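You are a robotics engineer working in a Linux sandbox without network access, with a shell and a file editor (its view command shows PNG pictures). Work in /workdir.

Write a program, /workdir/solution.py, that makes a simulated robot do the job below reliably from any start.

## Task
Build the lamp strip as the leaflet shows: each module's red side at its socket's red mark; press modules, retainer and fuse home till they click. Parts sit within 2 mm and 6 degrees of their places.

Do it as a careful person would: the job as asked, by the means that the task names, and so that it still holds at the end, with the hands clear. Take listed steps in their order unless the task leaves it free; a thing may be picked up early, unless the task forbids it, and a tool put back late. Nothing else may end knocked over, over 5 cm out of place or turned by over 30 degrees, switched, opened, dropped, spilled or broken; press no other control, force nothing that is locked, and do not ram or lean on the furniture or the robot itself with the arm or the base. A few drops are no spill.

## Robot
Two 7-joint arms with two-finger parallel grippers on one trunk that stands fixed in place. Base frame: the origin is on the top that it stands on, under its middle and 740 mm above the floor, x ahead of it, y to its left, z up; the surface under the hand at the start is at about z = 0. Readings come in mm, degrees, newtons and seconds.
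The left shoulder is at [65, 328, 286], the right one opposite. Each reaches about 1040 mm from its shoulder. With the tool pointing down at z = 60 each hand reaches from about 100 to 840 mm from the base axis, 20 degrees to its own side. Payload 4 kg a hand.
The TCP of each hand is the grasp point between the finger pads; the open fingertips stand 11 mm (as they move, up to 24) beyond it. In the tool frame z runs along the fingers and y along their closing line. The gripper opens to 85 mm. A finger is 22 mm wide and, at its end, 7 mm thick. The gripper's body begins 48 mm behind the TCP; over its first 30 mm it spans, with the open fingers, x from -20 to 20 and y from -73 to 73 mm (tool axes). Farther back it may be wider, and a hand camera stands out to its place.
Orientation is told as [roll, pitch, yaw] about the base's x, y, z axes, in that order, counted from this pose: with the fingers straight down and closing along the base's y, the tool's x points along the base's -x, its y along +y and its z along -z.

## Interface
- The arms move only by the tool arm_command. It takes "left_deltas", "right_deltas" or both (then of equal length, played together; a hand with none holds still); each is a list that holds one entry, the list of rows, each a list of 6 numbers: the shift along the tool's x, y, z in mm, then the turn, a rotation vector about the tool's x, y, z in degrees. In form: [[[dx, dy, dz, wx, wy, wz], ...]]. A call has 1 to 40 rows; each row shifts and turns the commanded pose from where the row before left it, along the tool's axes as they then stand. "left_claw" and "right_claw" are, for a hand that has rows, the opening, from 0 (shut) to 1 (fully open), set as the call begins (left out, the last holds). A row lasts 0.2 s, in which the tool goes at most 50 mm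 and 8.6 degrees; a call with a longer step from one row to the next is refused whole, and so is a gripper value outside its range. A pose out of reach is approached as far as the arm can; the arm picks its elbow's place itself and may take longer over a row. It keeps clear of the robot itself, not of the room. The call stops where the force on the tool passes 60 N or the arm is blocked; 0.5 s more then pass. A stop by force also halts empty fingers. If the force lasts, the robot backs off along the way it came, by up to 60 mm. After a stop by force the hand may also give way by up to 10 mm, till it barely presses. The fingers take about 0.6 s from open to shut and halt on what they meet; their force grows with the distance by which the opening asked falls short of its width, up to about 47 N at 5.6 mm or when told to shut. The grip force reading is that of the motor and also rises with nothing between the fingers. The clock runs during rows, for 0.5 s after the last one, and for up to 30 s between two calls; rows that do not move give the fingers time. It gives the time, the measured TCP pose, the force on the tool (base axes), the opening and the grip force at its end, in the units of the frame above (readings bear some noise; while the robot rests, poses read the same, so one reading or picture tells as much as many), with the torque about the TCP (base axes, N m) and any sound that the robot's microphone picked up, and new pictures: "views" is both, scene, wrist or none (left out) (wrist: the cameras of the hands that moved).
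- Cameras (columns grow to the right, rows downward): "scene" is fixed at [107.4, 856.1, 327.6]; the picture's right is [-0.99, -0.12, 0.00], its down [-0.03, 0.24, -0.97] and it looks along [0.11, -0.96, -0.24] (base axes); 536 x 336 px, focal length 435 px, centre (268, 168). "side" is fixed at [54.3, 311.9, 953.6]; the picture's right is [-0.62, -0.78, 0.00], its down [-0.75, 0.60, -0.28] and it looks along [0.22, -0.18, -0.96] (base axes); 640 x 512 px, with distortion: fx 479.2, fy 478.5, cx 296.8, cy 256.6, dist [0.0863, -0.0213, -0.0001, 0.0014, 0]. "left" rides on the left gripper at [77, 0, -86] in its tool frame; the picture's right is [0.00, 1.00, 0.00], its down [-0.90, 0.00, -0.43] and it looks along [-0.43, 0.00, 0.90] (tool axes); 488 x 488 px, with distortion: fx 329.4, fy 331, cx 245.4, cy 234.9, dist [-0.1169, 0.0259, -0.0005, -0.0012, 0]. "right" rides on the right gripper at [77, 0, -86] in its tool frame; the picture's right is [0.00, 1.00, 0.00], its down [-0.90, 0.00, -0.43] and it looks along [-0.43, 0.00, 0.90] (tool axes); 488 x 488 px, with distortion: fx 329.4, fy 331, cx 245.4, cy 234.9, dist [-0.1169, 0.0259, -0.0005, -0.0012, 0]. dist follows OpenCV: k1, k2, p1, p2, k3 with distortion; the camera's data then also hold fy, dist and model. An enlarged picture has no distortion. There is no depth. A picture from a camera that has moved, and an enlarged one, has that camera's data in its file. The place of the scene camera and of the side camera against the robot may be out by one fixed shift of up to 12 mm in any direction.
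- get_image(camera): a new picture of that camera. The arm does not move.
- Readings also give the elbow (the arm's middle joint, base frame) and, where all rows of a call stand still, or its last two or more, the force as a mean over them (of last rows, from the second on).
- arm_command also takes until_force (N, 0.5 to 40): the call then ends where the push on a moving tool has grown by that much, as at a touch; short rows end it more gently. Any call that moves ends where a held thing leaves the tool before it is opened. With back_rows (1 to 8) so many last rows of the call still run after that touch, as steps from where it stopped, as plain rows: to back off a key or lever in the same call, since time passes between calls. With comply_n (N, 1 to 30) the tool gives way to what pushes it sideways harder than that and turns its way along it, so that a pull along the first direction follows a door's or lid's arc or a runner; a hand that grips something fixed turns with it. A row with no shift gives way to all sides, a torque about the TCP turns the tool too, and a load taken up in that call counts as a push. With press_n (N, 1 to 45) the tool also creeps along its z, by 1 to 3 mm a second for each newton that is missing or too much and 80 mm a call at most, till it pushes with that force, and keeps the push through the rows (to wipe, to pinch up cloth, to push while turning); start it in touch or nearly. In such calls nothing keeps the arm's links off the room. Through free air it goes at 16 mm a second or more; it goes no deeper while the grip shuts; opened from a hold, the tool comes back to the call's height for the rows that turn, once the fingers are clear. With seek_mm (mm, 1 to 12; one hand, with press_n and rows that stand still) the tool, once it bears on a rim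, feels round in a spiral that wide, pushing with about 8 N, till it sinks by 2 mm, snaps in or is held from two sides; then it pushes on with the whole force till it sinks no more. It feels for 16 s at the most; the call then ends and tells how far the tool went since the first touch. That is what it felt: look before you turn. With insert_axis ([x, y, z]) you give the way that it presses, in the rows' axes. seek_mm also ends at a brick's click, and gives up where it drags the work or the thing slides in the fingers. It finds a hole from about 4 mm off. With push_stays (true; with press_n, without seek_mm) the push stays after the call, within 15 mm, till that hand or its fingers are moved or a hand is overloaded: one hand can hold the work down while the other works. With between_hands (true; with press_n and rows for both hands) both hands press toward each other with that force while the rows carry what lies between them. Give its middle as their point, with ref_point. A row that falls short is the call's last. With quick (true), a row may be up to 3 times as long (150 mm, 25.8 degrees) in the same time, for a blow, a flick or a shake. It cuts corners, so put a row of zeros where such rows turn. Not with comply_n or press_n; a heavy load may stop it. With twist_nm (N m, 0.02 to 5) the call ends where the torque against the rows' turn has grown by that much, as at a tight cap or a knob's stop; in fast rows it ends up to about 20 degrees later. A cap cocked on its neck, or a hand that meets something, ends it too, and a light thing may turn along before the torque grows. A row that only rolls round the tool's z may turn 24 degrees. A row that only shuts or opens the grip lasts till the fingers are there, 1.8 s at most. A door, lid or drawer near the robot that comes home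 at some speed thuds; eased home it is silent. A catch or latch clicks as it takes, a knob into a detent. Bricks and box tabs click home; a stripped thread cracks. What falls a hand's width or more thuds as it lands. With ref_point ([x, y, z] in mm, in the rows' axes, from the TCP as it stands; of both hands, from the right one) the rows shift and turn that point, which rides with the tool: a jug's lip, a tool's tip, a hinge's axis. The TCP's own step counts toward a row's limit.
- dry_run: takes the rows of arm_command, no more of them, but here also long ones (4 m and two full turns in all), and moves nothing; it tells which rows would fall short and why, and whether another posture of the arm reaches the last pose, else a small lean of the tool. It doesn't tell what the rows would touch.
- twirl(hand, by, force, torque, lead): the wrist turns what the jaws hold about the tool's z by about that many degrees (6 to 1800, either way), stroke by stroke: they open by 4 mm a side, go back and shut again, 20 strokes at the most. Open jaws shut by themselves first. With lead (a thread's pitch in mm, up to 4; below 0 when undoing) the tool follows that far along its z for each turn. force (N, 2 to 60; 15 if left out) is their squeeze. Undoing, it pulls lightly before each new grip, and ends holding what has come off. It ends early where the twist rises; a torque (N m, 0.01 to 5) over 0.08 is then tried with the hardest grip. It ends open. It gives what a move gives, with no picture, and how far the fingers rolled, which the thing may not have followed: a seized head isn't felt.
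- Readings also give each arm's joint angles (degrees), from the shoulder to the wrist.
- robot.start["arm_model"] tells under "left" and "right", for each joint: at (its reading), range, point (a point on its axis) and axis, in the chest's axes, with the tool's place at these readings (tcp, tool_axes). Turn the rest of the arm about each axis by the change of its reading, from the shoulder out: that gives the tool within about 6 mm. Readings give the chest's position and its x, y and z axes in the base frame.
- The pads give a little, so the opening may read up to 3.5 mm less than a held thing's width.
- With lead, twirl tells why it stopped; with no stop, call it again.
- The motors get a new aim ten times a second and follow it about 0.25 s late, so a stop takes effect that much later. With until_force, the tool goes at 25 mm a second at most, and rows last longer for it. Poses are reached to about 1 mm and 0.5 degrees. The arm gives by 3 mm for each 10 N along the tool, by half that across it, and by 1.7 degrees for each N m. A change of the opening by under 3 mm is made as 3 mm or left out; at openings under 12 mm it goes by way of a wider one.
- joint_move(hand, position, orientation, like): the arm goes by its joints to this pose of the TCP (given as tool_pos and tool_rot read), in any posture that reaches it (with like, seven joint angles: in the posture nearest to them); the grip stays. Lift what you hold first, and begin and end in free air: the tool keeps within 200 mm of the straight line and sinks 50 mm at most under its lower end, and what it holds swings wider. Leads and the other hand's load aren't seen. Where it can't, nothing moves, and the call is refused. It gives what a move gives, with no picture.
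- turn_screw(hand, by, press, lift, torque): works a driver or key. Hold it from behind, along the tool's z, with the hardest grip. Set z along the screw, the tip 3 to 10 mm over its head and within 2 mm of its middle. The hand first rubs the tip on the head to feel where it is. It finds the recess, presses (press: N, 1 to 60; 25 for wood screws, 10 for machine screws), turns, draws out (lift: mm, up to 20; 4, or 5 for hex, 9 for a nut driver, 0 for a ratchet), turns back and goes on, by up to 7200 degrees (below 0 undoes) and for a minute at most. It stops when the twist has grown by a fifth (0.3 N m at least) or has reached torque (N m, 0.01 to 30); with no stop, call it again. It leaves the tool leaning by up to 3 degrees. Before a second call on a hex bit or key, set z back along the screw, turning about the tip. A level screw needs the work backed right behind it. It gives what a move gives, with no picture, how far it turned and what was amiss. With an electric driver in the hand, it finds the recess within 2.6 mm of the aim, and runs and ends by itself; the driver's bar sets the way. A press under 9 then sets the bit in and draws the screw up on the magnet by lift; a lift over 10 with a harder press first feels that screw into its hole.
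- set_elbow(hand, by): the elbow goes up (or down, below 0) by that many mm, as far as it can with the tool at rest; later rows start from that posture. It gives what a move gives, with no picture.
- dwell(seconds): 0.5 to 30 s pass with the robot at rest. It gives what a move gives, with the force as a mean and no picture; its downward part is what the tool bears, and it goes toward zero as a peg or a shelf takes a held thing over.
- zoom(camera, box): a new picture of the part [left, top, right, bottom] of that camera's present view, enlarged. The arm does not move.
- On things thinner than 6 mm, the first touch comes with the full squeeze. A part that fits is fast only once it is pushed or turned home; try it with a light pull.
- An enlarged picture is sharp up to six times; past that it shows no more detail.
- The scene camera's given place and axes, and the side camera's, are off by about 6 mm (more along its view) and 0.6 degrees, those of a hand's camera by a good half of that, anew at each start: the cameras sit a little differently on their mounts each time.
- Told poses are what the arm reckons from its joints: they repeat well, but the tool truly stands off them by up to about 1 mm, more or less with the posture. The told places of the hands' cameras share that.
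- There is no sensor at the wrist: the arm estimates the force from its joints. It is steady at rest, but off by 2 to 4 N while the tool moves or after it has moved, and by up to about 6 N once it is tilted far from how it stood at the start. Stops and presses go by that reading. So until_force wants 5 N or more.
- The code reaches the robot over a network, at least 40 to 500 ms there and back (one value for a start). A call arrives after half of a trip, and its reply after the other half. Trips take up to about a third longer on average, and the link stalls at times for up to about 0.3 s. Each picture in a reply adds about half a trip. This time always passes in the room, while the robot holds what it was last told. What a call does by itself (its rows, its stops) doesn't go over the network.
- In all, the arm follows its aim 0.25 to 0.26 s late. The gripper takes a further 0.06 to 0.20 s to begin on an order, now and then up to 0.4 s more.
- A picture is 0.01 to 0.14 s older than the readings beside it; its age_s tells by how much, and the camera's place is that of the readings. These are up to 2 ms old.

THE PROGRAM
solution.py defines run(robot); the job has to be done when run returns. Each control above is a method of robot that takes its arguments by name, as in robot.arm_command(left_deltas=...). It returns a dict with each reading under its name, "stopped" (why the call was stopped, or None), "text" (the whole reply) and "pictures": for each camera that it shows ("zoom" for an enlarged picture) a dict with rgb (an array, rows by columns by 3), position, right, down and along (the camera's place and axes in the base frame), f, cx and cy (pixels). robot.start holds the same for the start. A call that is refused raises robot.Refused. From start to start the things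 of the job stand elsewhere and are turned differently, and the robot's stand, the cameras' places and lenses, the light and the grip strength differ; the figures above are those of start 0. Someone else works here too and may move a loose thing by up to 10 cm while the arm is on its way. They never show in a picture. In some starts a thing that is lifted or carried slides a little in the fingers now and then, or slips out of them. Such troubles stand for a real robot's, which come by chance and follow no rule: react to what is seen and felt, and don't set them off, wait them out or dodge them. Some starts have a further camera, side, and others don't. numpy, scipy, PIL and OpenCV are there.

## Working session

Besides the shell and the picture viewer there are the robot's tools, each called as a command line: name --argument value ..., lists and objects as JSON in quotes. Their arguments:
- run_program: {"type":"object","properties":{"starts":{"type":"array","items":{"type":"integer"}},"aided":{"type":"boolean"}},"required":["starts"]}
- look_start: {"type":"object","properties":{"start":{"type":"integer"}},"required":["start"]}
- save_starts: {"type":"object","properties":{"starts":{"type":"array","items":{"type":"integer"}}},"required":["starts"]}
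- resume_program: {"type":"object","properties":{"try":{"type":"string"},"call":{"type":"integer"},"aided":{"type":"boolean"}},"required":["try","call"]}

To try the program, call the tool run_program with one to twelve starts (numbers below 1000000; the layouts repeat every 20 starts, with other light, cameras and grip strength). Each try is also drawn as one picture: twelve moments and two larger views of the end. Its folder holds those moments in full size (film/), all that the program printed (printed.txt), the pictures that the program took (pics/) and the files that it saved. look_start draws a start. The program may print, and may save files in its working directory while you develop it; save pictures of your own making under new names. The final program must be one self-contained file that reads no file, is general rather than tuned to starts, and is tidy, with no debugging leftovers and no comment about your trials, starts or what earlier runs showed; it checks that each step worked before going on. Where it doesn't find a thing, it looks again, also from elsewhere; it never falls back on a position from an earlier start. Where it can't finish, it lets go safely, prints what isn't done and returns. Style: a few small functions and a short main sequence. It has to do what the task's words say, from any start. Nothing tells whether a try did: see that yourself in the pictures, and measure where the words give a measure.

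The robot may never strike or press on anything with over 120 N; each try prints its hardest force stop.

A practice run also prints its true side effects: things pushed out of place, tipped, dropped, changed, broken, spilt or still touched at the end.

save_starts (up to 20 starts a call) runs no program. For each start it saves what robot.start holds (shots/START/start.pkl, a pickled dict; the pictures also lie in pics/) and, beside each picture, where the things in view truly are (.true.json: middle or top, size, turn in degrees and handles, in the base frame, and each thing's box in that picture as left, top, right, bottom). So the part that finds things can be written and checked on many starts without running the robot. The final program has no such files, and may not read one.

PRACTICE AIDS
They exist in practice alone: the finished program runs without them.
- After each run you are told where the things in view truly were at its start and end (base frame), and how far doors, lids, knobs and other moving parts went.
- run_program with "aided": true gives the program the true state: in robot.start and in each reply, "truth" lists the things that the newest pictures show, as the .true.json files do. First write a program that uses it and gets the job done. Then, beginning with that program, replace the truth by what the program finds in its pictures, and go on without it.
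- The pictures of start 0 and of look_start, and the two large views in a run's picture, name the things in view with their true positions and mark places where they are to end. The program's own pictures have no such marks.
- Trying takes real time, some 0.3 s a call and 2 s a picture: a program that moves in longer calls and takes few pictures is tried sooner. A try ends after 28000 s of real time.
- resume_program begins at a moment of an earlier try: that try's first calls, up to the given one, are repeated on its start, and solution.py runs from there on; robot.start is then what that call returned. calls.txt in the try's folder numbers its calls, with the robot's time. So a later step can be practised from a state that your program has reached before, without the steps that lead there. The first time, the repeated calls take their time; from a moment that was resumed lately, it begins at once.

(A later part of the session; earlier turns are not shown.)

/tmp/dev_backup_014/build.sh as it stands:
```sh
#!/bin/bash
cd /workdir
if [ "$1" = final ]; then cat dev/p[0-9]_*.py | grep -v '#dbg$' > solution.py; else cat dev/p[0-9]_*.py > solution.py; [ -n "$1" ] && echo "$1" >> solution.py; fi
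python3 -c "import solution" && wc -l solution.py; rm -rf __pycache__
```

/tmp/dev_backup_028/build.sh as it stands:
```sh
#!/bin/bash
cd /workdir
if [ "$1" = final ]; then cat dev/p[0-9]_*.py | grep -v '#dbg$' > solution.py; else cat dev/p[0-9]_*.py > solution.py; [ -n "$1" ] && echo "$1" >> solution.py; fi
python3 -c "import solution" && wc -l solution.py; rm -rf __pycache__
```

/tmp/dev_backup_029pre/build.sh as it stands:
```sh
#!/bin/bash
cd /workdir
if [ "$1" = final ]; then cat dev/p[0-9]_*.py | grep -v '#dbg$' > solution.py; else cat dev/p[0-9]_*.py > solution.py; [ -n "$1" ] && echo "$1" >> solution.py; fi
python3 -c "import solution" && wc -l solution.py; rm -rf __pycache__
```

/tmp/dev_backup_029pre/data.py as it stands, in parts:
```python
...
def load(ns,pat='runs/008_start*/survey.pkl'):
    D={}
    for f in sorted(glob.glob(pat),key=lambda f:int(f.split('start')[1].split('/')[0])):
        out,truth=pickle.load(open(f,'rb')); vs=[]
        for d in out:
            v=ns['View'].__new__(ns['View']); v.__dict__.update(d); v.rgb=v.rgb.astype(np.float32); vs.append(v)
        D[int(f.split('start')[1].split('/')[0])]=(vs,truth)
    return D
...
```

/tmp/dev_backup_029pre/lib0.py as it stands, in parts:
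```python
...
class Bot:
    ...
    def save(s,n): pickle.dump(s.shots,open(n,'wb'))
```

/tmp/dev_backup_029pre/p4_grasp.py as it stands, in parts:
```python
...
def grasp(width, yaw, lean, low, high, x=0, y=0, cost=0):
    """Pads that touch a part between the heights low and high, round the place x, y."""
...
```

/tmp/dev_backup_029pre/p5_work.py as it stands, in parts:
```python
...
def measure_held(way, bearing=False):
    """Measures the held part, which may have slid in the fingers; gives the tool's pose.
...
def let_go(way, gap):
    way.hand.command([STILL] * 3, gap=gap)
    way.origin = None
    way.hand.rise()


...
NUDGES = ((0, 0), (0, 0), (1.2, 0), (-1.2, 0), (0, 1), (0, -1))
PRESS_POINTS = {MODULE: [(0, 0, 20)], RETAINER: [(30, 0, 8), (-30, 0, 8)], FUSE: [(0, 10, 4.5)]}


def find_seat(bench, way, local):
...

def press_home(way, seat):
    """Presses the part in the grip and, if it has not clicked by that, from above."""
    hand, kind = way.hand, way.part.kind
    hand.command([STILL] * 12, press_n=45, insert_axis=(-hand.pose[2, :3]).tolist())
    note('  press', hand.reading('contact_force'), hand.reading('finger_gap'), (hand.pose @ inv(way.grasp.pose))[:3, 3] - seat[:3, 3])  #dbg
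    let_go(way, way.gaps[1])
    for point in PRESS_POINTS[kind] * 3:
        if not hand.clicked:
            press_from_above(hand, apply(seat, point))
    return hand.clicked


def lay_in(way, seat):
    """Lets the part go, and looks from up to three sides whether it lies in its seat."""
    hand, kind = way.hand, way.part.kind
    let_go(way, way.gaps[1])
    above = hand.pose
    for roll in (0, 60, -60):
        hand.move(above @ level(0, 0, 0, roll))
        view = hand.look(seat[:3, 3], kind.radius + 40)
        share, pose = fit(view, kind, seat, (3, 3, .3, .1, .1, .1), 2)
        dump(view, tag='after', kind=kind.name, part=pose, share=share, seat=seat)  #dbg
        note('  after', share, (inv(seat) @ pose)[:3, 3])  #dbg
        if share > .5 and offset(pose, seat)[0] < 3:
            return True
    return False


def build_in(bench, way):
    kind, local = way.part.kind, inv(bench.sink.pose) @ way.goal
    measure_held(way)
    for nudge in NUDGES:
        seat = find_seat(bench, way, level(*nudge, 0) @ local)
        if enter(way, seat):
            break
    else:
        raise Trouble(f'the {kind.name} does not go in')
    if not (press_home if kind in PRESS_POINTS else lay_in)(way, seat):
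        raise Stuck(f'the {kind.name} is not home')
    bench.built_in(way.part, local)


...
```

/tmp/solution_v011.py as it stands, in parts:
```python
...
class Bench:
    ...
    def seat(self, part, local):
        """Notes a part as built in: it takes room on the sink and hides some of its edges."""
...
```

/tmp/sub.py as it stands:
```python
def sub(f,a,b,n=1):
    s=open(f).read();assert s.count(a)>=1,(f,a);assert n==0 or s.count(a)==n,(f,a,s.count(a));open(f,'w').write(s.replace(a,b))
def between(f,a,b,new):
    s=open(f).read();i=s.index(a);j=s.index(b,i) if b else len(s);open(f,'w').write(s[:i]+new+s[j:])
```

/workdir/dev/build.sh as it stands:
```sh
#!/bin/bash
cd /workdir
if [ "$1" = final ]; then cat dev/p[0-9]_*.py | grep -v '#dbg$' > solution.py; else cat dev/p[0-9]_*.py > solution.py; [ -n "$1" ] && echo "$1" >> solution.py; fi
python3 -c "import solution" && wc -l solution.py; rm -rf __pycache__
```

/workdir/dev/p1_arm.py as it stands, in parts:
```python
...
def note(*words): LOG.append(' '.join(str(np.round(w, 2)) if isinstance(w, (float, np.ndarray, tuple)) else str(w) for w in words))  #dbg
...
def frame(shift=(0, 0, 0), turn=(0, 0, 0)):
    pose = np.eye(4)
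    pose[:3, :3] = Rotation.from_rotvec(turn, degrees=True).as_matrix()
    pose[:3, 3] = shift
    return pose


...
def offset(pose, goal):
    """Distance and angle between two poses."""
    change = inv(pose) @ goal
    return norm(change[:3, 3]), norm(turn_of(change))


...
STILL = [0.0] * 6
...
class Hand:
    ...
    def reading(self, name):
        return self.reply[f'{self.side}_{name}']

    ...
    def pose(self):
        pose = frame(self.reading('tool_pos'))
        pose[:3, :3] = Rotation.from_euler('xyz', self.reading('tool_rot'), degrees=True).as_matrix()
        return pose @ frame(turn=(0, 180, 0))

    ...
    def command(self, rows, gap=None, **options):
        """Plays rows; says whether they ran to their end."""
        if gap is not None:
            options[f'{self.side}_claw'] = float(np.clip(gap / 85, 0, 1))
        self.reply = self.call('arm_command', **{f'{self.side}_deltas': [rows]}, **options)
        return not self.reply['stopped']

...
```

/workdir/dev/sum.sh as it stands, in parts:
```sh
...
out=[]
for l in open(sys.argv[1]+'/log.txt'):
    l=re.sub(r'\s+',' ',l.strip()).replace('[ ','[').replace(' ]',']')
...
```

View /tmp/m88.png

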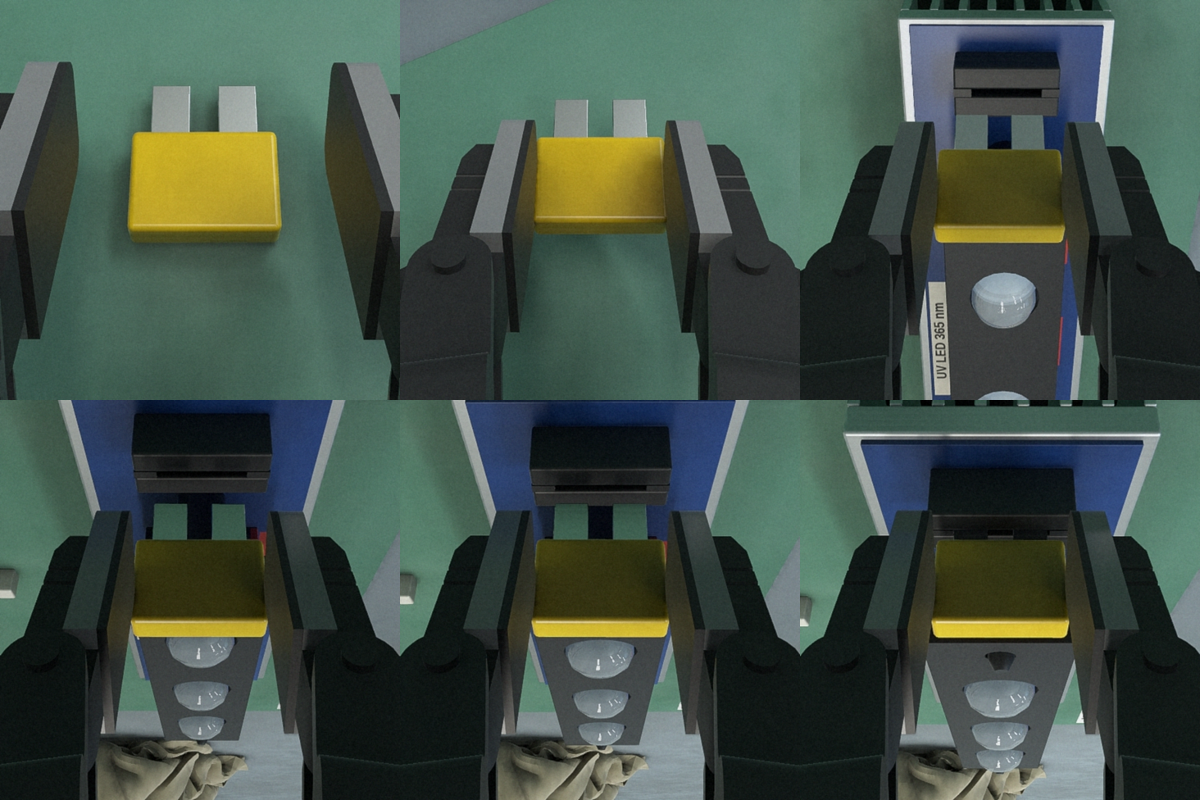

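```bash
cd /workdir; python3 - <<'E'
import sys,glob,re; sys.dont_write_bytecode=True
import numpy as np, json, solution as S
from PIL import Image
np.set_printoptions(suppress=True, precision=1)
m=Image.new('RGB',(1200,800))
for row,st in enumerate((88,84)):
    fs=sorted(glob.glob(f'runs/029_start{st}/pics/*_zoom.png'))
    print(st,[f.split('/')[-1][:3] for f in fs[-8:]])
    for f in fs[-8:]:
        d=json.load(open(f[:-3]+'json')); cam=S.frame(d['position']); cam[:3,:3]=np.c_[d['right'],d['down'],d['along']]
        t=cam@np.linalg.inv(S.TOOL_TO_CAMERA); print('  ',f[-12:],t[:3,3],t[:3,2],d['f'])
    pick=[f for f in fs if f.split('/')[-1][:3] in ('365','368','376')] if st==88 else [fs[-5],fs[-3],fs[-1]]
    for i,f in enumerate(pick): m.paste(Image.open(f).convert('RGB').resize((400,400)),(i*400,row*400))
m.save('/tmp/m88.png')
E
for f in runs/027_*/log.txt runs/028_*/log.txt; do echo "$f $(awk '/^way fuse True/{s=""} /in hand|touch/{s=s" |"$0} END{print s}' $f | sed 's/  */ /g' | sed 's/\] \[[^]]*\]/]/g' | cut -c1-230)"; done | sed 's#runs/##;s#/log.txt##'
```

```text
88 ['357', '361', '365', '367', '368', '372', '374', '376']
   357_zoom.png [ 353.2 -118.6  135.7] [-0.4 -0.7 -0.5] 1293.1
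   361_zoom.png [ 354.4 -118.1   51.4] [-0.4 -0.8 -0.5] 936.1
   365_zoom.png [ 354.6 -118.5   53.8] [-0.4 -0.8 -0.5] 730.5
   367_zoom.png [295.7  13.4 136. ] [-0.  0. -1.] 291.2
   368_zoom.png [295.8  13.3 135.7] [-0.  0. -1.] 734.6
   372_zoom.png [293.2   6.3  98.6] [ 0.   0.5 -0.9] 764.8
   374_zoom.png [292.9   4.6  95.3] [ 0.   0.5 -0.9] 768.7
   376_zoom.png [293.3   4.2  82.9] [ 0.   0.5 -0.9] 768.7
84 ['312', '314', '318', '320', '321', '324', '326', '328']
   312_zoom.png [ 250.2 -183.    48.9] [-0.9 -0.  -0.5] 946.0
   314_zoom.png [ 250.4 -184.5   50.1] [-0.9 -0.  -0.5] 952.9
   318_zoom.png [ 249.9 -184.5   53.4] [-0.9 -0.  -0.5] 740.3
   320_zoom.png [293.1 -88.5 135.4] [ 0. -0. -1.] 291.2
   321_zoom.png [293.1 -88.5 134.5] [ 0. -0. -1.] 739.9
   324_zoom.png [292.  -87.5  95.8] [-0.   0.5 -0.9] 739.9
   326_zoom.png [293.  -88.3  93.1] [-0.   0.5 -0.9] 739.9
   328_zoom.png [293.  -88.1  81.6] [-0.   0.5 -0.9] 739.9
027_start52  | in hand 1.0 [-0.24 -0.46 0.19] | in hand 1.0 [ 0.04 -0.16 0.1 ] | in hand 0.98 [ 0.01 -0.04 0.04] | in hand 1.0 [-0.02 -0.06 0.03] | in hand 0.57 [0.01 0. 0. ] | touch [0.27 0.15 3.77] [1.4, 0.7, -0.2]
027_start53  | in hand 1.0 [ 0.44 -0.16 0.06] | in hand 1.0 [-0.05 -0.07 0.02] | in hand 1.0 [-0.02 -0.14 0.05] | in hand 1.0 [ 0.01 0.15 -0.02] | in hand 1.0 [-0.01 -0.19 0.05] | in hand 0.55 [-0.01 0. -0.03] | touch [ 0.24 -0.26 3.95] [-0.6
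027_start54  | in hand 1.0 [ 0.07 0.21 -0.17] | in hand 1.0 [-0.05 -0.11 0.13] | in hand 1.0 [ 0.01 -0.23 0.05] | in hand 0.98 [-0.03 -0.08 0.01] | in hand 0.57 [-0. -0. -0.] | touch [ 0.22 -0.35 2.16] [1.0, 3.3, 1.0]
027_start55  | in hand 1.0 [0.91 0.23 0.24] | in hand 1.0 [-0.02 -0.12 0.15] | in hand 1.0 [ 0.04 -0.15 0.03] | in hand 0.93 [-0.04 0.1 -0.01] | in hand 1.0 [ 0.01 -0. -0. ] | in hand 1.0 [ 0.01 -0.02 0.01] | in hand 0.59 [-0.01 0. 0. ] | tou
027_start56  | in hand 1.0 [-0.3 -0.24 -0.2 ] | in hand 1.0 [ 0.02 -0.08 0.05] | in hand 1.0 [-0. -0.16 0.08] | in hand 1.0 [-0.01 -0.05 0.03] | in hand 0.57 [0.01 0. 0.03] | touch [0.25 0.02 3.6 ] [-0.9, -0.6, 2.1]
027_start57  | in hand 1.0 [ 0.38 0.08 -0.56] | in hand 1.0 [-0.07 -0.14 0.2 ] | in hand 1.0 [-0.01 -0.15 0.03] | in hand 1.0 [-0.02 0.02 0. ] | in hand 0.55 [0. 0. 0.12] | touch [0.19 0.18 4.7 ] [-0.3, -1.2, 3.0]
027_start58  | in hand 1.0 [-0. -0.12 -0.43] | in hand 1.0 [ 0.08 -0.3 0.32] | in hand 0.95 [-0.02 0. 0.02] | in hand 0.95 [0. 0.02 0.01] | in hand 0.5 [-0. 0. 1.44] | touch [ 0.02 -1.56 2.91] [1.6, 0.5, 0.7]
027_start59  | in hand 1.0 [ 0.15 0.48 -0.16] | in hand 1.0 [-0.07 -0.04 0.04] | in hand 0.95 [-0. -0.13 0.03] | in hand 1.0 [-0.02 0.03 -0. ] | in hand 0.59 [ 0. -0. -0.01] | touch [-0.09 -0.07 2.84] [-1.6, 2.2, 2.5]
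027_start60  | in hand 1.0 [ 1.06 -0.01 0.02] | in hand 1.0 [-0.04 -0.07 0.02] | in hand 1.0 [ 0. -0.14 0.05] | in hand 1.0 [ 0. -0.04 0.04] | in hand 0.55 [0.01 0. 0.01] | touch [-0.49 -0.4 3.94] [0.3, 1.9, -0.4]
027_start61  | in hand 1.0 [0.32 0.31 0.01] | in hand 1.0 [-0.02 -0.01 -0.03] | in hand 1.0 [0.02 0.03 0.01] | in hand 1.0 [ 0.01 -0.28 0.1 ] | in hand 0.57 [ 0.01 -0. 0.01] | touch [ 0.3 -0.41 4.46] [0.3, 1.6, 1.0]
027_start62  | in hand 1.0 [-0.01 -0.08 -0.65] | in hand 1.0 [ 0.03 -0.21 0.2 ] | in hand 0.98 [ 0.01 -0.35 0.14] | in hand 1.0 [-0. 0.02 0.02] | in hand 1.0 [-0.01 -0.01 -0.01] | in hand 0.59 [0.01 0. 0.03] | touch [ 0.22 -0.3 3.04] [1.6, 3.
027_start63  | in hand 1.0 [ 0.02 0.05 -0.52] | in hand 1.0 [-0.01 -0.05 0.08] | in hand 1.0 [-0.02 0.03 0.01] | in hand 1.0 [0.01 0.01 0. ] | in hand 0.57 [-0. 0. 0.] | touch [ 0.09 -0.7 3.8 ] [0.4, -0.1, 0.0]
028_start64  | in hand 1.0 [-0.36 -0.01 0.1 ] | in hand 1.0 [ 0.04 -0.08 0.11] | in hand 0.98 [0.01 0.01 0.01] | in hand 0.98 [-0. 0.01 0. ] | in hand 0.98 [0.01 0.01 0.01] | in hand 0.98 [ 0.02 -0.01 0.01] | in hand 0.57 [ 0. -0. -0.02] | to
028_start65  | in hand 1.0 [-0.47 -0.86 -0.68] | in hand 1.0 [-0.03 0.17 0.18] | in hand 1.0 [0.04 0.26 0.08] | in hand 1.0 [ 0.01 -0.02 0.01] | in hand 0.59 [-0. -0. 0.] | touch [0.4 0.69 3.24] [-0.4, -0.6, -1.4]
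028_start66  | in hand 1.0 [-0.31 -0.2 -0.54] | in hand 1.0 [ 0.03 -0.15 0.13] | in hand 0.98 [ 0.01 -0.16 0.08] | in hand 1.0 [-0.02 -0.03 -0.01] | in hand 0.59 [-0.01 0. 0.01] | touch [ 0.3 -0.06 2.45] [2.1, -0.8, 2.7]
028_start67  | in hand 1.0 [ 0.05 0.13 -0.11] | in hand 1.0 [-0.04 -0.17 0.15] | in hand 1.0 [ 0.01 -0.04 0.03] | in hand 1.0 [-0. -0.06 0.03] | in hand 0.59 [-0. 0. 0.01] | touch [ 0.37 -0.34 4.13] [-3.0, 1.0, 1.2]
028_start68  | in hand 1.0 [-0.18 -0. -0.76] | in hand 1.0 [-0.08 1.36 -0.95] | in hand 1.0 [-0. 0.04 -0.02] | in hand 1.0 [ 0.03 -0.12 0.07] | in hand 0.57 [-0. 0. 0.06] | touch [ 0.1 -0.42 2.71] [-0.7, -1.3, 1.3]
028_start69  | in hand 1.0 [ 0.04 1.42 -0.59] | in hand 1.0 [-0.04 -0.07 0.04] | in hand 0.98 [-0. 0.01 0.02] | in hand 1.0 [ 0. 0.02 -0. ] | in hand 0.5 [-0. 0. 0.11] | touch [ 0.61 -0.22 2.75] [0.6, -1.3, -0.7]
028_start70  | in hand 1.0 [0.53 0.06 0.22] | in hand 1.0 [-0.17 -0.43 -3.22] | in hand 1.0 [-0. 0.07 -0.01] | in hand 1.0 [0.02 0.03 0. ] | in hand 1.0 [ 0.03 -0.05 0.02] | in hand 1.0 [ 0.02 -0.01 0.02] | in hand 0.55 [ 0.01 -0. -0.17] | to
028_start71  | in hand 1.0 [ 0.6 0.11 -0.29] | in hand 1.0 [-0.02 -0.13 0.17] | in hand 0.93 [-0. -0.01 0.03] | in hand 0.98 [ 0.01 -0.03 0.02] | in hand 0.98 [-0.01 -0.04 0.02] | in hand 0.98 [-0. -0.02 0.01] | in hand 0.59 [-0. -0. 0.01] | 
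028_start73  | in hand 1.0 [ 0.59 -0.03 -0.74] | in hand 1.0 [-0.04 1.12 -2.3 ] | in hand 0.98 [-0.04 0.04 -0.02] | in hand 1.0 [0.01 0.03 0.02] | in hand 1.0 [-0.02 -0. 0. ] | in hand 0.55 [0. 0. 0.23] | touch [ 0.13 -0.13 2.47] [-2.1, -1.4,
028_start74  | in hand 1.0 [-0.09 0.11 -0.35] | in hand 1.0 [-0.02 -0.29 0.41] | in hand 1.0 [ 0.04 -0.12 0.02] | in hand 0.98 [-0. -0.01 -0. ] | in hand 0.5 [ 0. 0. -0.08] | touch [0.36 0.08 2.01] [-0.5, 0.6, 0.0]
028_start76  | in hand 1.0 [ 0.04 0.02 -0.4 ] | in hand 1.0 [ 0.03 -0.11 0.09] | in hand 1.0 [-0.03 -0.17 0.08] | in hand 1.0 [-0.01 0. 0.01] | in hand 0.57 [0.01 0. 0.01] | touch [ 0.28 -0.3 2.88] [-0.4, -0.1, 0.9]
028_start79  | in hand 1.0 [ 0.02 0.17 -0.31] | in hand 1.0 [-0.07 -0.1 0.11] | in hand 1.0 [ 0. -0.17 0.03] | in hand 1.0 [0.02 0.01 0.02] | in hand 0.5 [ 0. 0. -0.28] | touch [-0.03 -0.15 1.39] [-0.3, 1.0, -5.5]
```

View /tmp/m88.png

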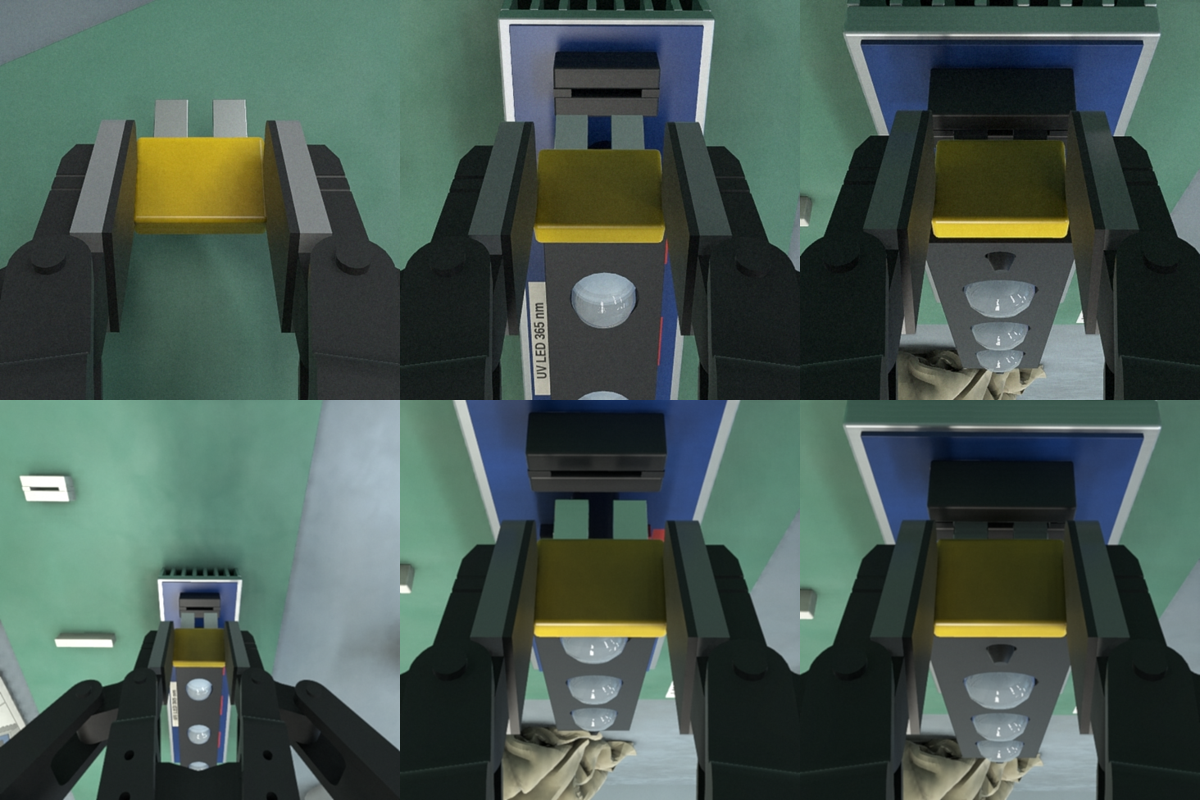

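```bash
cd /workdir; cp -r dev /tmp/dev_backup_029
python3 - <<'E'
exec(open('/tmp/sub.py').read())
f='dev/p5_work.py'
between(f,'def press_home(way, seat):','    for point in PRESS_POINTS[kind] * 3:','''def press_in_grip(hand):
    hand.command([STILL] * 12, press_n=45, insert_axis=(-hand.pose[2, :3]).tolist())
    note('  press', hand.reading('contact_force'), hand.reading('finger_gap'))  #dbg


def press_home(hand, kind, seat):
    """Presses a part from above unless it has clicked already; says whether it has."""
''')
between(f,'def lay_in(way, seat):','    above = hand.pose\n    for roll','''def lies_in_seat(hand, kind, seat):
    """Looks at a part from up to three sides."""
''')
sub(f,"""    kind, local = way.part.kind, inv(bench.sink.pose) @ way.goal
    measure_held(way)
""","""    \"\"\"Puts the held part into its seat. One that has slid far in the fingers would not bear a press in them.\"\"\"
    hand, kind, planned = way.hand, way.part.kind, way.grasp.pose
    local = inv(bench.sink.pose) @ way.goal
    measure_held(way)
""")
sub(f,"""    if not (press_home if kind in PRESS_POINTS else lay_in)(way, seat):
""","""    note('  slid', kind.name, offset(planned, way.grasp.pose))  #dbg
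    if kind in PRESS_POINTS and offset(planned, way.grasp.pose)[0] < FIRM_HOLD:
        press_in_grip(hand)
    let_go(way, way.gaps[1])
    if not (press_home if kind in PRESS_POINTS else lies_in_seat)(hand, kind, seat):
""")
sub(f,"""FUSE: [(0, 10, 4.5)]}
""","""FUSE: [(0, 10, 4.5)]}
FIRM_HOLD = 5       # a part that has slid less than this is pressed in the grip
""")
sub(f,""" One that has slid far in the fingers would not bear a press in them.\"\"\"""",""" and makes sure that it is home.\"\"\"""")
sub(f,"into its seat. and makes","into its seat and makes")
E
sed -n '/^def press_till_click/,/^def fit_part/p' dev/p5_work.py
grep -c "top press" runs/02[2-8]_*/log.txt | grep -v ":0"
dev/build.sh 'FIRM_HOLD = 0'
```

```text
def press_till_click(hand):
    """Pushes down harder step by step, giving way to the sides so that the push stays straight."""
    strained = np.zeros(3)
    for _ in range(10):
        x, y, z = hand.reading('contact_force')
        if hand.clicked or z > 56:
            break
        step = (x / 4, y / 4, (z - 59) / 5)
        hand.move(frame(step) @ hand.pose, step=1)
        strained += step
        note('  top press', hand.reading('contact_force'), hand.pose[:3, 3], strained)  #dbg
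        if hand.reply['stopped']:
            return
    hand.move(frame(-strained) @ hand.pose, step=5)


def press_from_above(hand, point):
    """Presses on a place with the fingertips."""
    touch = upright(hand.pose, point + (0, 0, fingertip(8)))
    hand.travel(raised(touch, 14), gap=8)
    if not hand.move(raised(touch, -4), step=2, until_force=8):
        press_till_click(hand)
    hand.rise()


def press_in_grip(hand):
    hand.command([STILL] * 12, press_n=45, insert_axis=(-hand.pose[2, :3]).tolist())
    note('  press', hand.reading('contact_force'), hand.reading('finger_gap'))  #dbg


def press_home(hand, kind, seat):
    """Presses a part from above unless it has clicked already; says whether it has."""
    for point in PRESS_POINTS[kind] * 3:
        if not hand.clicked:
            press_from_above(hand, apply(seat, point))
    return hand.clicked


def lies_in_seat(hand, kind, seat):
    """Looks at a part from up to three sides."""
    above = hand.pose
    for roll in (0, 60, -60):
        hand.move(above @ level(0, 0, 0, roll))
        view = hand.look(seat[:3, 3], kind.radius + 40)
        share, pose = fit(view, kind, seat, (3, 3, .3, .1, .1, .1), 2)
        dump(view, tag='after', kind=kind.name, part=pose, share=share, seat=seat)  #dbg
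        note('  after', share, (inv(seat) @ pose)[:3, 3])  #dbg
        if share > .5 and offset(pose, seat)[0] < 3:
            return True
    return False


def build_in(bench, way):
    """Puts the held part into its seat and makes sure that it is home."""
    hand, kind, planned = way.hand, way.part.kind, way.grasp.pose
    local = inv(bench.sink.pose) @ way.goal
    measure_held(way)
    for nudge in NUDGES:
        seat = find_seat(bench, way, level(*nudge, 0) @ local)
        if enter(way, seat):
            break
    else:
        raise Trouble(f'the {kind.name} does not go in')
    note('  slid', kind.name, offset(planned, way.grasp.pose))  #dbg
    if kind in PRESS_POINTS and offset(planned, way.grasp.pose)[0] < FIRM_HOLD:
        press_in_grip(hand)
    let_go(way, way.gaps[1])
    if not (press_home if kind in PRESS_POINTS else lies_in_seat)(hand, kind, seat):
        raise Stuck(f'the {kind.name} is not home')
    bench.built_in(way.part, local)


def fit_part(bench, kind, seats):
runs/022_start46/log.txt:2
runs/022_start49/log.txt:3
runs/022_start50/log.txt:2
runs/022_start51/log.txt:1
runs/027_start52/log.txt:4
runs/027_start57/log.txt:3
runs/027_start58/log.txt:3
runs/027_start61/log.txt:2
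runs/028_start66/log.txt:3
runs/028_start67/log.txt:2
runs/028_start71/log.txt:3
1126 solution.py
```

run_program --starts '[49,88,85]'

```text
start 49: the program ran to its end; ended at 617 s after 318 calls; force stops 0; side effects: none; picture: runs/032_start49/film.png
truly, at the start (base frame, mm): finned heat sink middle [295.0, -10.0, 40.0], turned -90.0 degrees; frosted lens middle [153.0, -117.0, 13.0], turned -133.0 degrees; frosted lens middle [370.0, -309.0, 19.0], turned 101.0 degrees; frosted lens middle [483.0, -188.0, 19.0], turned 47.0 degrees; white lamp module middle [221.0, 199.0, 16.0], turned 102.0 degrees; white lamp module middle [286.0, 232.0, 16.0], turned -109.0 degrees; white lamp module middle [425.0, 200.0, 16.0], turned 128.0 degrees; black lens retainer middle [415.0, -10.0, 22.0], turned -90.0 degrees; yellow blade fuse middle [472.0, -68.0, 11.0], turned 149.0 degrees; lamp strip leaflet middle [620.0, -13.0, 133.0], turned -89.0 degrees; lamp strip kit board middle [355.0, -10.0, 10.0], turned -90.0 degrees
truly, at the end (base frame, mm): finned heat sink middle [295.0, -10.0, 40.0], turned -90.0 degrees; frosted lens middle [295.0, -51.0, 65.0], turned -134.0 degrees; frosted lens middle [295.0, 10.0, 65.0], turned -162.0 degrees; frosted lens middle [295.0, 70.0, 65.0], turned 77.0 degrees; white lamp module middle [295.0, -50.0, 48.0], turned -90.0 degrees; white lamp module middle [295.0, 70.0, 48.0], turned -90.0 degrees; white lamp module middle [295.0, 10.0, 48.0], turned -90.0 degrees; black lens retainer middle [295.0, 10.0, 66.0], turned -90.0 degrees; yellow blade fuse middle [295.0, -120.0, 55.0], turned -90.0 degrees; beige work t-shirt middle [375.0, 586.0, 41.0], its own corners (two of the hem, then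 the upper outer ends) [[239.0, 630.0, 2.0], [375.0, 605.0, 1.0], [289.0, 509.0, 3.0], [305.0, 665.0, 1.0]], the middle of its top edge [515.0, 577.0, 9.0], 13% lying open
The lamp strip is built.

start 88: the program ran to its end; ended at 654 s after 326 calls; force stops 0; side effects: none; picture: runs/032_start88/film.png
truly, at the start (base frame, mm): finned heat sink middle [295.0, 140.0, 40.0], turned -90.0 degrees; frosted lens middle [275.0, -89.0, 19.0], turned 109.0 degrees; frosted lens middle [311.0, -207.0, 19.0], turned 63.0 degrees; frosted lens middle [470.0, 38.0, 19.0], turned 42.0 degrees; white lamp module middle [197.0, 338.0, 14.0], turned -83.0 degrees; white lamp module middle [362.0, 422.0, 16.0], turned -124.0 degrees; white lamp module middle [410.0, 296.0, 16.0], turned -38.0 degrees; black lens retainer middle [415.0, 140.0, 22.0], turned -90.0 degrees; yellow blade fuse middle [464.0, -70.0, 11.0], turned 62.0 degrees; lamp strip kit board middle [355.0, 140.0, 10.0], turned -90.0 degrees; lamp strip leaflet middle [628.0, 119.0, 133.0], turned -88.0 degrees
truly, at the end (base frame, mm): finned heat sink middle [295.0, 140.0, 40.0], turned -90.0 degrees; frosted lens middle [296.0, 160.0, 65.0], turned 140.0 degrees; frosted lens middle [295.0, 100.0, 65.0], turned 111.0 degrees; frosted lens middle [295.0, 220.0, 65.0], turned 133.0 degrees; white lamp module middle [295.0, 100.0, 48.0], turned -90.0 degrees; white lamp module middle [295.0, 160.0, 48.0], turned -90.0 degrees; white lamp module middle [295.0, 220.0, 48.0], turned -90.0 degrees; black lens retainer middle [295.0, 160.0, 66.0], turned -90.0 degrees; yellow blade fuse middle [295.0, 30.0, 55.0], turned -90.0 degrees; beige work t-shirt middle [375.0, 736.0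, 41.0], its own corners (two of the hem, then the upper outer ends) [[239.0, 780.0, 2.0], [375.0, 755.0, 1.0], [289.0, 659.0, 3.0], [305.0, 815.0, 1.0]], the middle of its top edge [515.0, 727.0, 9.0], 13% lying open
Trouble: the module has been moved
The lamp strip is built.

start 85: the program ran to its end; ended at 584 s after 322 calls; force stops 0; side effects: none; picture: runs/032_start85/film.png
truly, at the start (base frame, mm): finned heat sink middle [315.0, 41.0, 40.0], turned 81.0 degrees; frosted lens middle [194.0, -35.0, 13.0], turned 129.0 degrees; frosted lens middle [328.0, -203.0, 19.0], turned 29.0 degrees; frosted lens middle [477.0, -16.0, 19.0], turned 93.0 degrees; white lamp module middle [196.0, 184.0, 14.0], turned 81.0 degrees; white lamp module middle [291.0, 326.0, 16.0], turned -167.0 degrees; white lamp module middle [343.0, 214.0, 16.0], turned -141.0 degrees; black lens retainer middle [415.0, 40.0, 22.0], turned -90.0 degrees; yellow blade fuse middle [479.0, -125.0, 11.0], turned 140.0 degrees; lamp strip leaflet middle [631.0, 109.0, 133.0], turned -92.0 degrees; lamp strip kit board middle [355.0, 40.0, 10.0], turned -90.0 degrees; beige work t-shirt middle [375.0, 636.0, 41.0], its own corners (two of the hem, then the upper outer ends) [[239.0, 680.0, 2.0], [375.0, 655.0, 1.0], [289.0, 559.0, 3.0], [305.0, 715.0, 1.0]], the middle of its top edge [515.0, 627.0, 9.0], 13% lying open
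truly, at the end (base frame, mm): finned heat sink middle [315.0, 41.0, 40.0], turned 81.0 degrees; frosted lens middle [312.0, 21.0, 65.0], turned 153.0 degrees; frosted lens middle [322.0, 81.0, 65.0], turned 64.0 degrees; frosted lens middle [302.0, -38.0, 65.0], turned 152.0 degrees; white lamp module middle [312.0, 21.0, 48.0], turned 80.0 degrees; white lamp module middle [322.0, 80.0, 48.0], turned 81.0 degrees; white lamp module middle [302.0, -38.0, 48.0], turned 81.0 degrees; black lens retainer middle [312.0, 21.0, 66.0], turned -99.0 degrees; yellow blade fuse middle [333.0, 149.0, 55.0], turned 81.0 degrees; beige work t-shirt middle [375.0, 636.0, 41.0], its own corners (two of the hem, then the upper outer ends) [[239.0, 680.0, 2.0], [375.0, 655.0, 1.0], [289.0, 559.0, 3.0], [305.0, 715.0, 1.0]], the middle of its top edge [515.0, 627.0, 9.0], 13% lying open
The lamp strip is built.
```

```bash
cd /workdir; for s in 49 88 85; do echo "== $s"; grep -E "slid|top press|heard" runs/032_start$s/log.txt | sed 's/  */ /g; s/\] \[.*//' | cut -c1-60 | tr '\n' ';' | cut -c1-1700; echo; done
dev/build.sh final; tail -4 solution.py; grep -n "FIRM_HOLD\|#dbg\|note(\|dump(" solution.py; awk 'length>120' solution.py; cp solution.py /tmp/solution_final_b.py; md5sum solution.py; diff /tmp/solution_final_a.py solution.py
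```

```text
== 49
 slid module [0.34 0.56]; >> 232.2 None ['heard: snap']; top press [-3.0, -4.1, 23.9; slid module [0.51 0.34]; >> 283.4 None ['heard: snap']; top press [-2.5, -5.2, 26.3; >> 321.7 stopped in row 7 (right hand): the force on the to; slid module [0.49 0.42]; slid lens [0.81 0.09]; slid lens [0.49 0.04]; slid lens [0.69 0.04]; slid retainer [0.56 0.37]; >> 507.6 None ['heard: snap']; top press [-0.3, 5.9, 23.5; slid fuse [0.82 0.63]; top press [-2.0, 3.1, 21.1; top press [-1.5, 3.9, 26.5; >> 606.4 None ['heard: snap']; top press [-2.4, 5.9, 36.2;

== 88
 slid module [0.26 0.53]; >> 209.3 None ['heard: snap']; top press [-3.1, 3.0, 34.6; >> 241.3 stopped in row 6 (left hand): the force on the too; slid module [0.65 0.63]; slid module [0.59 0.48]; >> 404.6 None ['heard: snap']; top press [-4.7, 4.2, 30.7; slid lens [0.47 0.12]; slid lens [0.44 0.1 ]; slid lens [0.64 0.08]; slid retainer [1.06 0.89]; top press [-1.6, -7.3, 20.0; >> 578.5 None ['heard: snap']; top press [-2.7, -6.8, 34.1; slid fuse [4.35 0.77]; >> 643.5 None ['heard: snap']; top press [-2.4, 4.1, 17.0;

== 85
 >> 202.0 stopped in row 7 (left hand): the force on the too; slid module [0.88 0.84]; slid module [4.88 0.24]; >> 264.9 None ['heard: snap']; top press [-2.4, -5.7, 23.3; slid module [1.18 0.35]; >> 312.4 None ['heard: snap']; top press [-2.9, -8.0, 20.8; slid lens [0.93 0.14]; slid lens [0.73 0.01]; slid lens [0.74 0.06]; slid retainer [1.16 0.73]; top press [-3.5, -7.2, 24.3; >> 472.5 None ['heard: snap']; top press [-4.1, -8.0, 35.9; slid fuse [0.5 0.29]; top press [-1.7, 2.5, 19.0; >> 573.9 None ['heard: snap']; top press [-3.8, 3.2, 35.7;

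1093 solution.py
    except (Trouble, Stuck) as trouble:
        print(f'Not built in: {", ".join(kind.name for kind, _ in steps)} ({trouble})')
    with suppress(Trouble):
        bench.use(bench.working or bench.hands[0]).park()
917:FIRM_HOLD = 5       # a part that has slid less than this is pressed in the grip
1015:    if kind in PRESS_POINTS and offset(planned, way.grasp.pose)[0] < FIRM_HOLD:
5db24f2335c79110f8dae4459adcafa1  solution.py
916a917
> FIRM_HOLD = 5       # a part that has slid less than this is pressed in the grip
979,981c980
< def press_home(way, seat):
<     """Presses the part in the grip and, if it has not clicked by that, from above."""
<     hand, kind = way.hand, way.part.kind
---
> def press_in_grip(hand):
983c982,985
<     let_go(way, way.gaps[1])
---
> 
> 
> def press_home(hand, kind, seat):
>     """Presses a part from above unless it has clicked already; says whether it has."""
990,993c992,993
< def lay_in(way, seat):
<     """Lets the part go, and looks from up to three sides whether it lies in its seat."""
<     hand, kind = way.hand, way.part.kind
<     let_go(way, way.gaps[1])
---
> def lies_in_seat(hand, kind, seat):
>     """Looks at a part from up to three sides."""
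1005c1005,1007
<     kind, local = way.part.kind, inv(bench.sink.pose) @ way.goal
---
>     """Puts the held part into its seat and makes sure that it is home."""
>     hand, kind, planned = way.hand, way.part.kind, way.grasp.pose
>     local = inv(bench.sink.pose) @ way.goal
1013c1015,1018
<     if not (press_home if kind in PRESS_POINTS else lay_in)(way, seat):
---
>     if kind in PRESS_POINTS and offset(planned, way.grasp.pose)[0] < FIRM_HOLD:
>         press_in_grip(hand)
>     let_go(way, way.gaps[1])
>     if not (press_home if kind in PRESS_POINTS else lies_in_seat)(hand, kind, seat):
```

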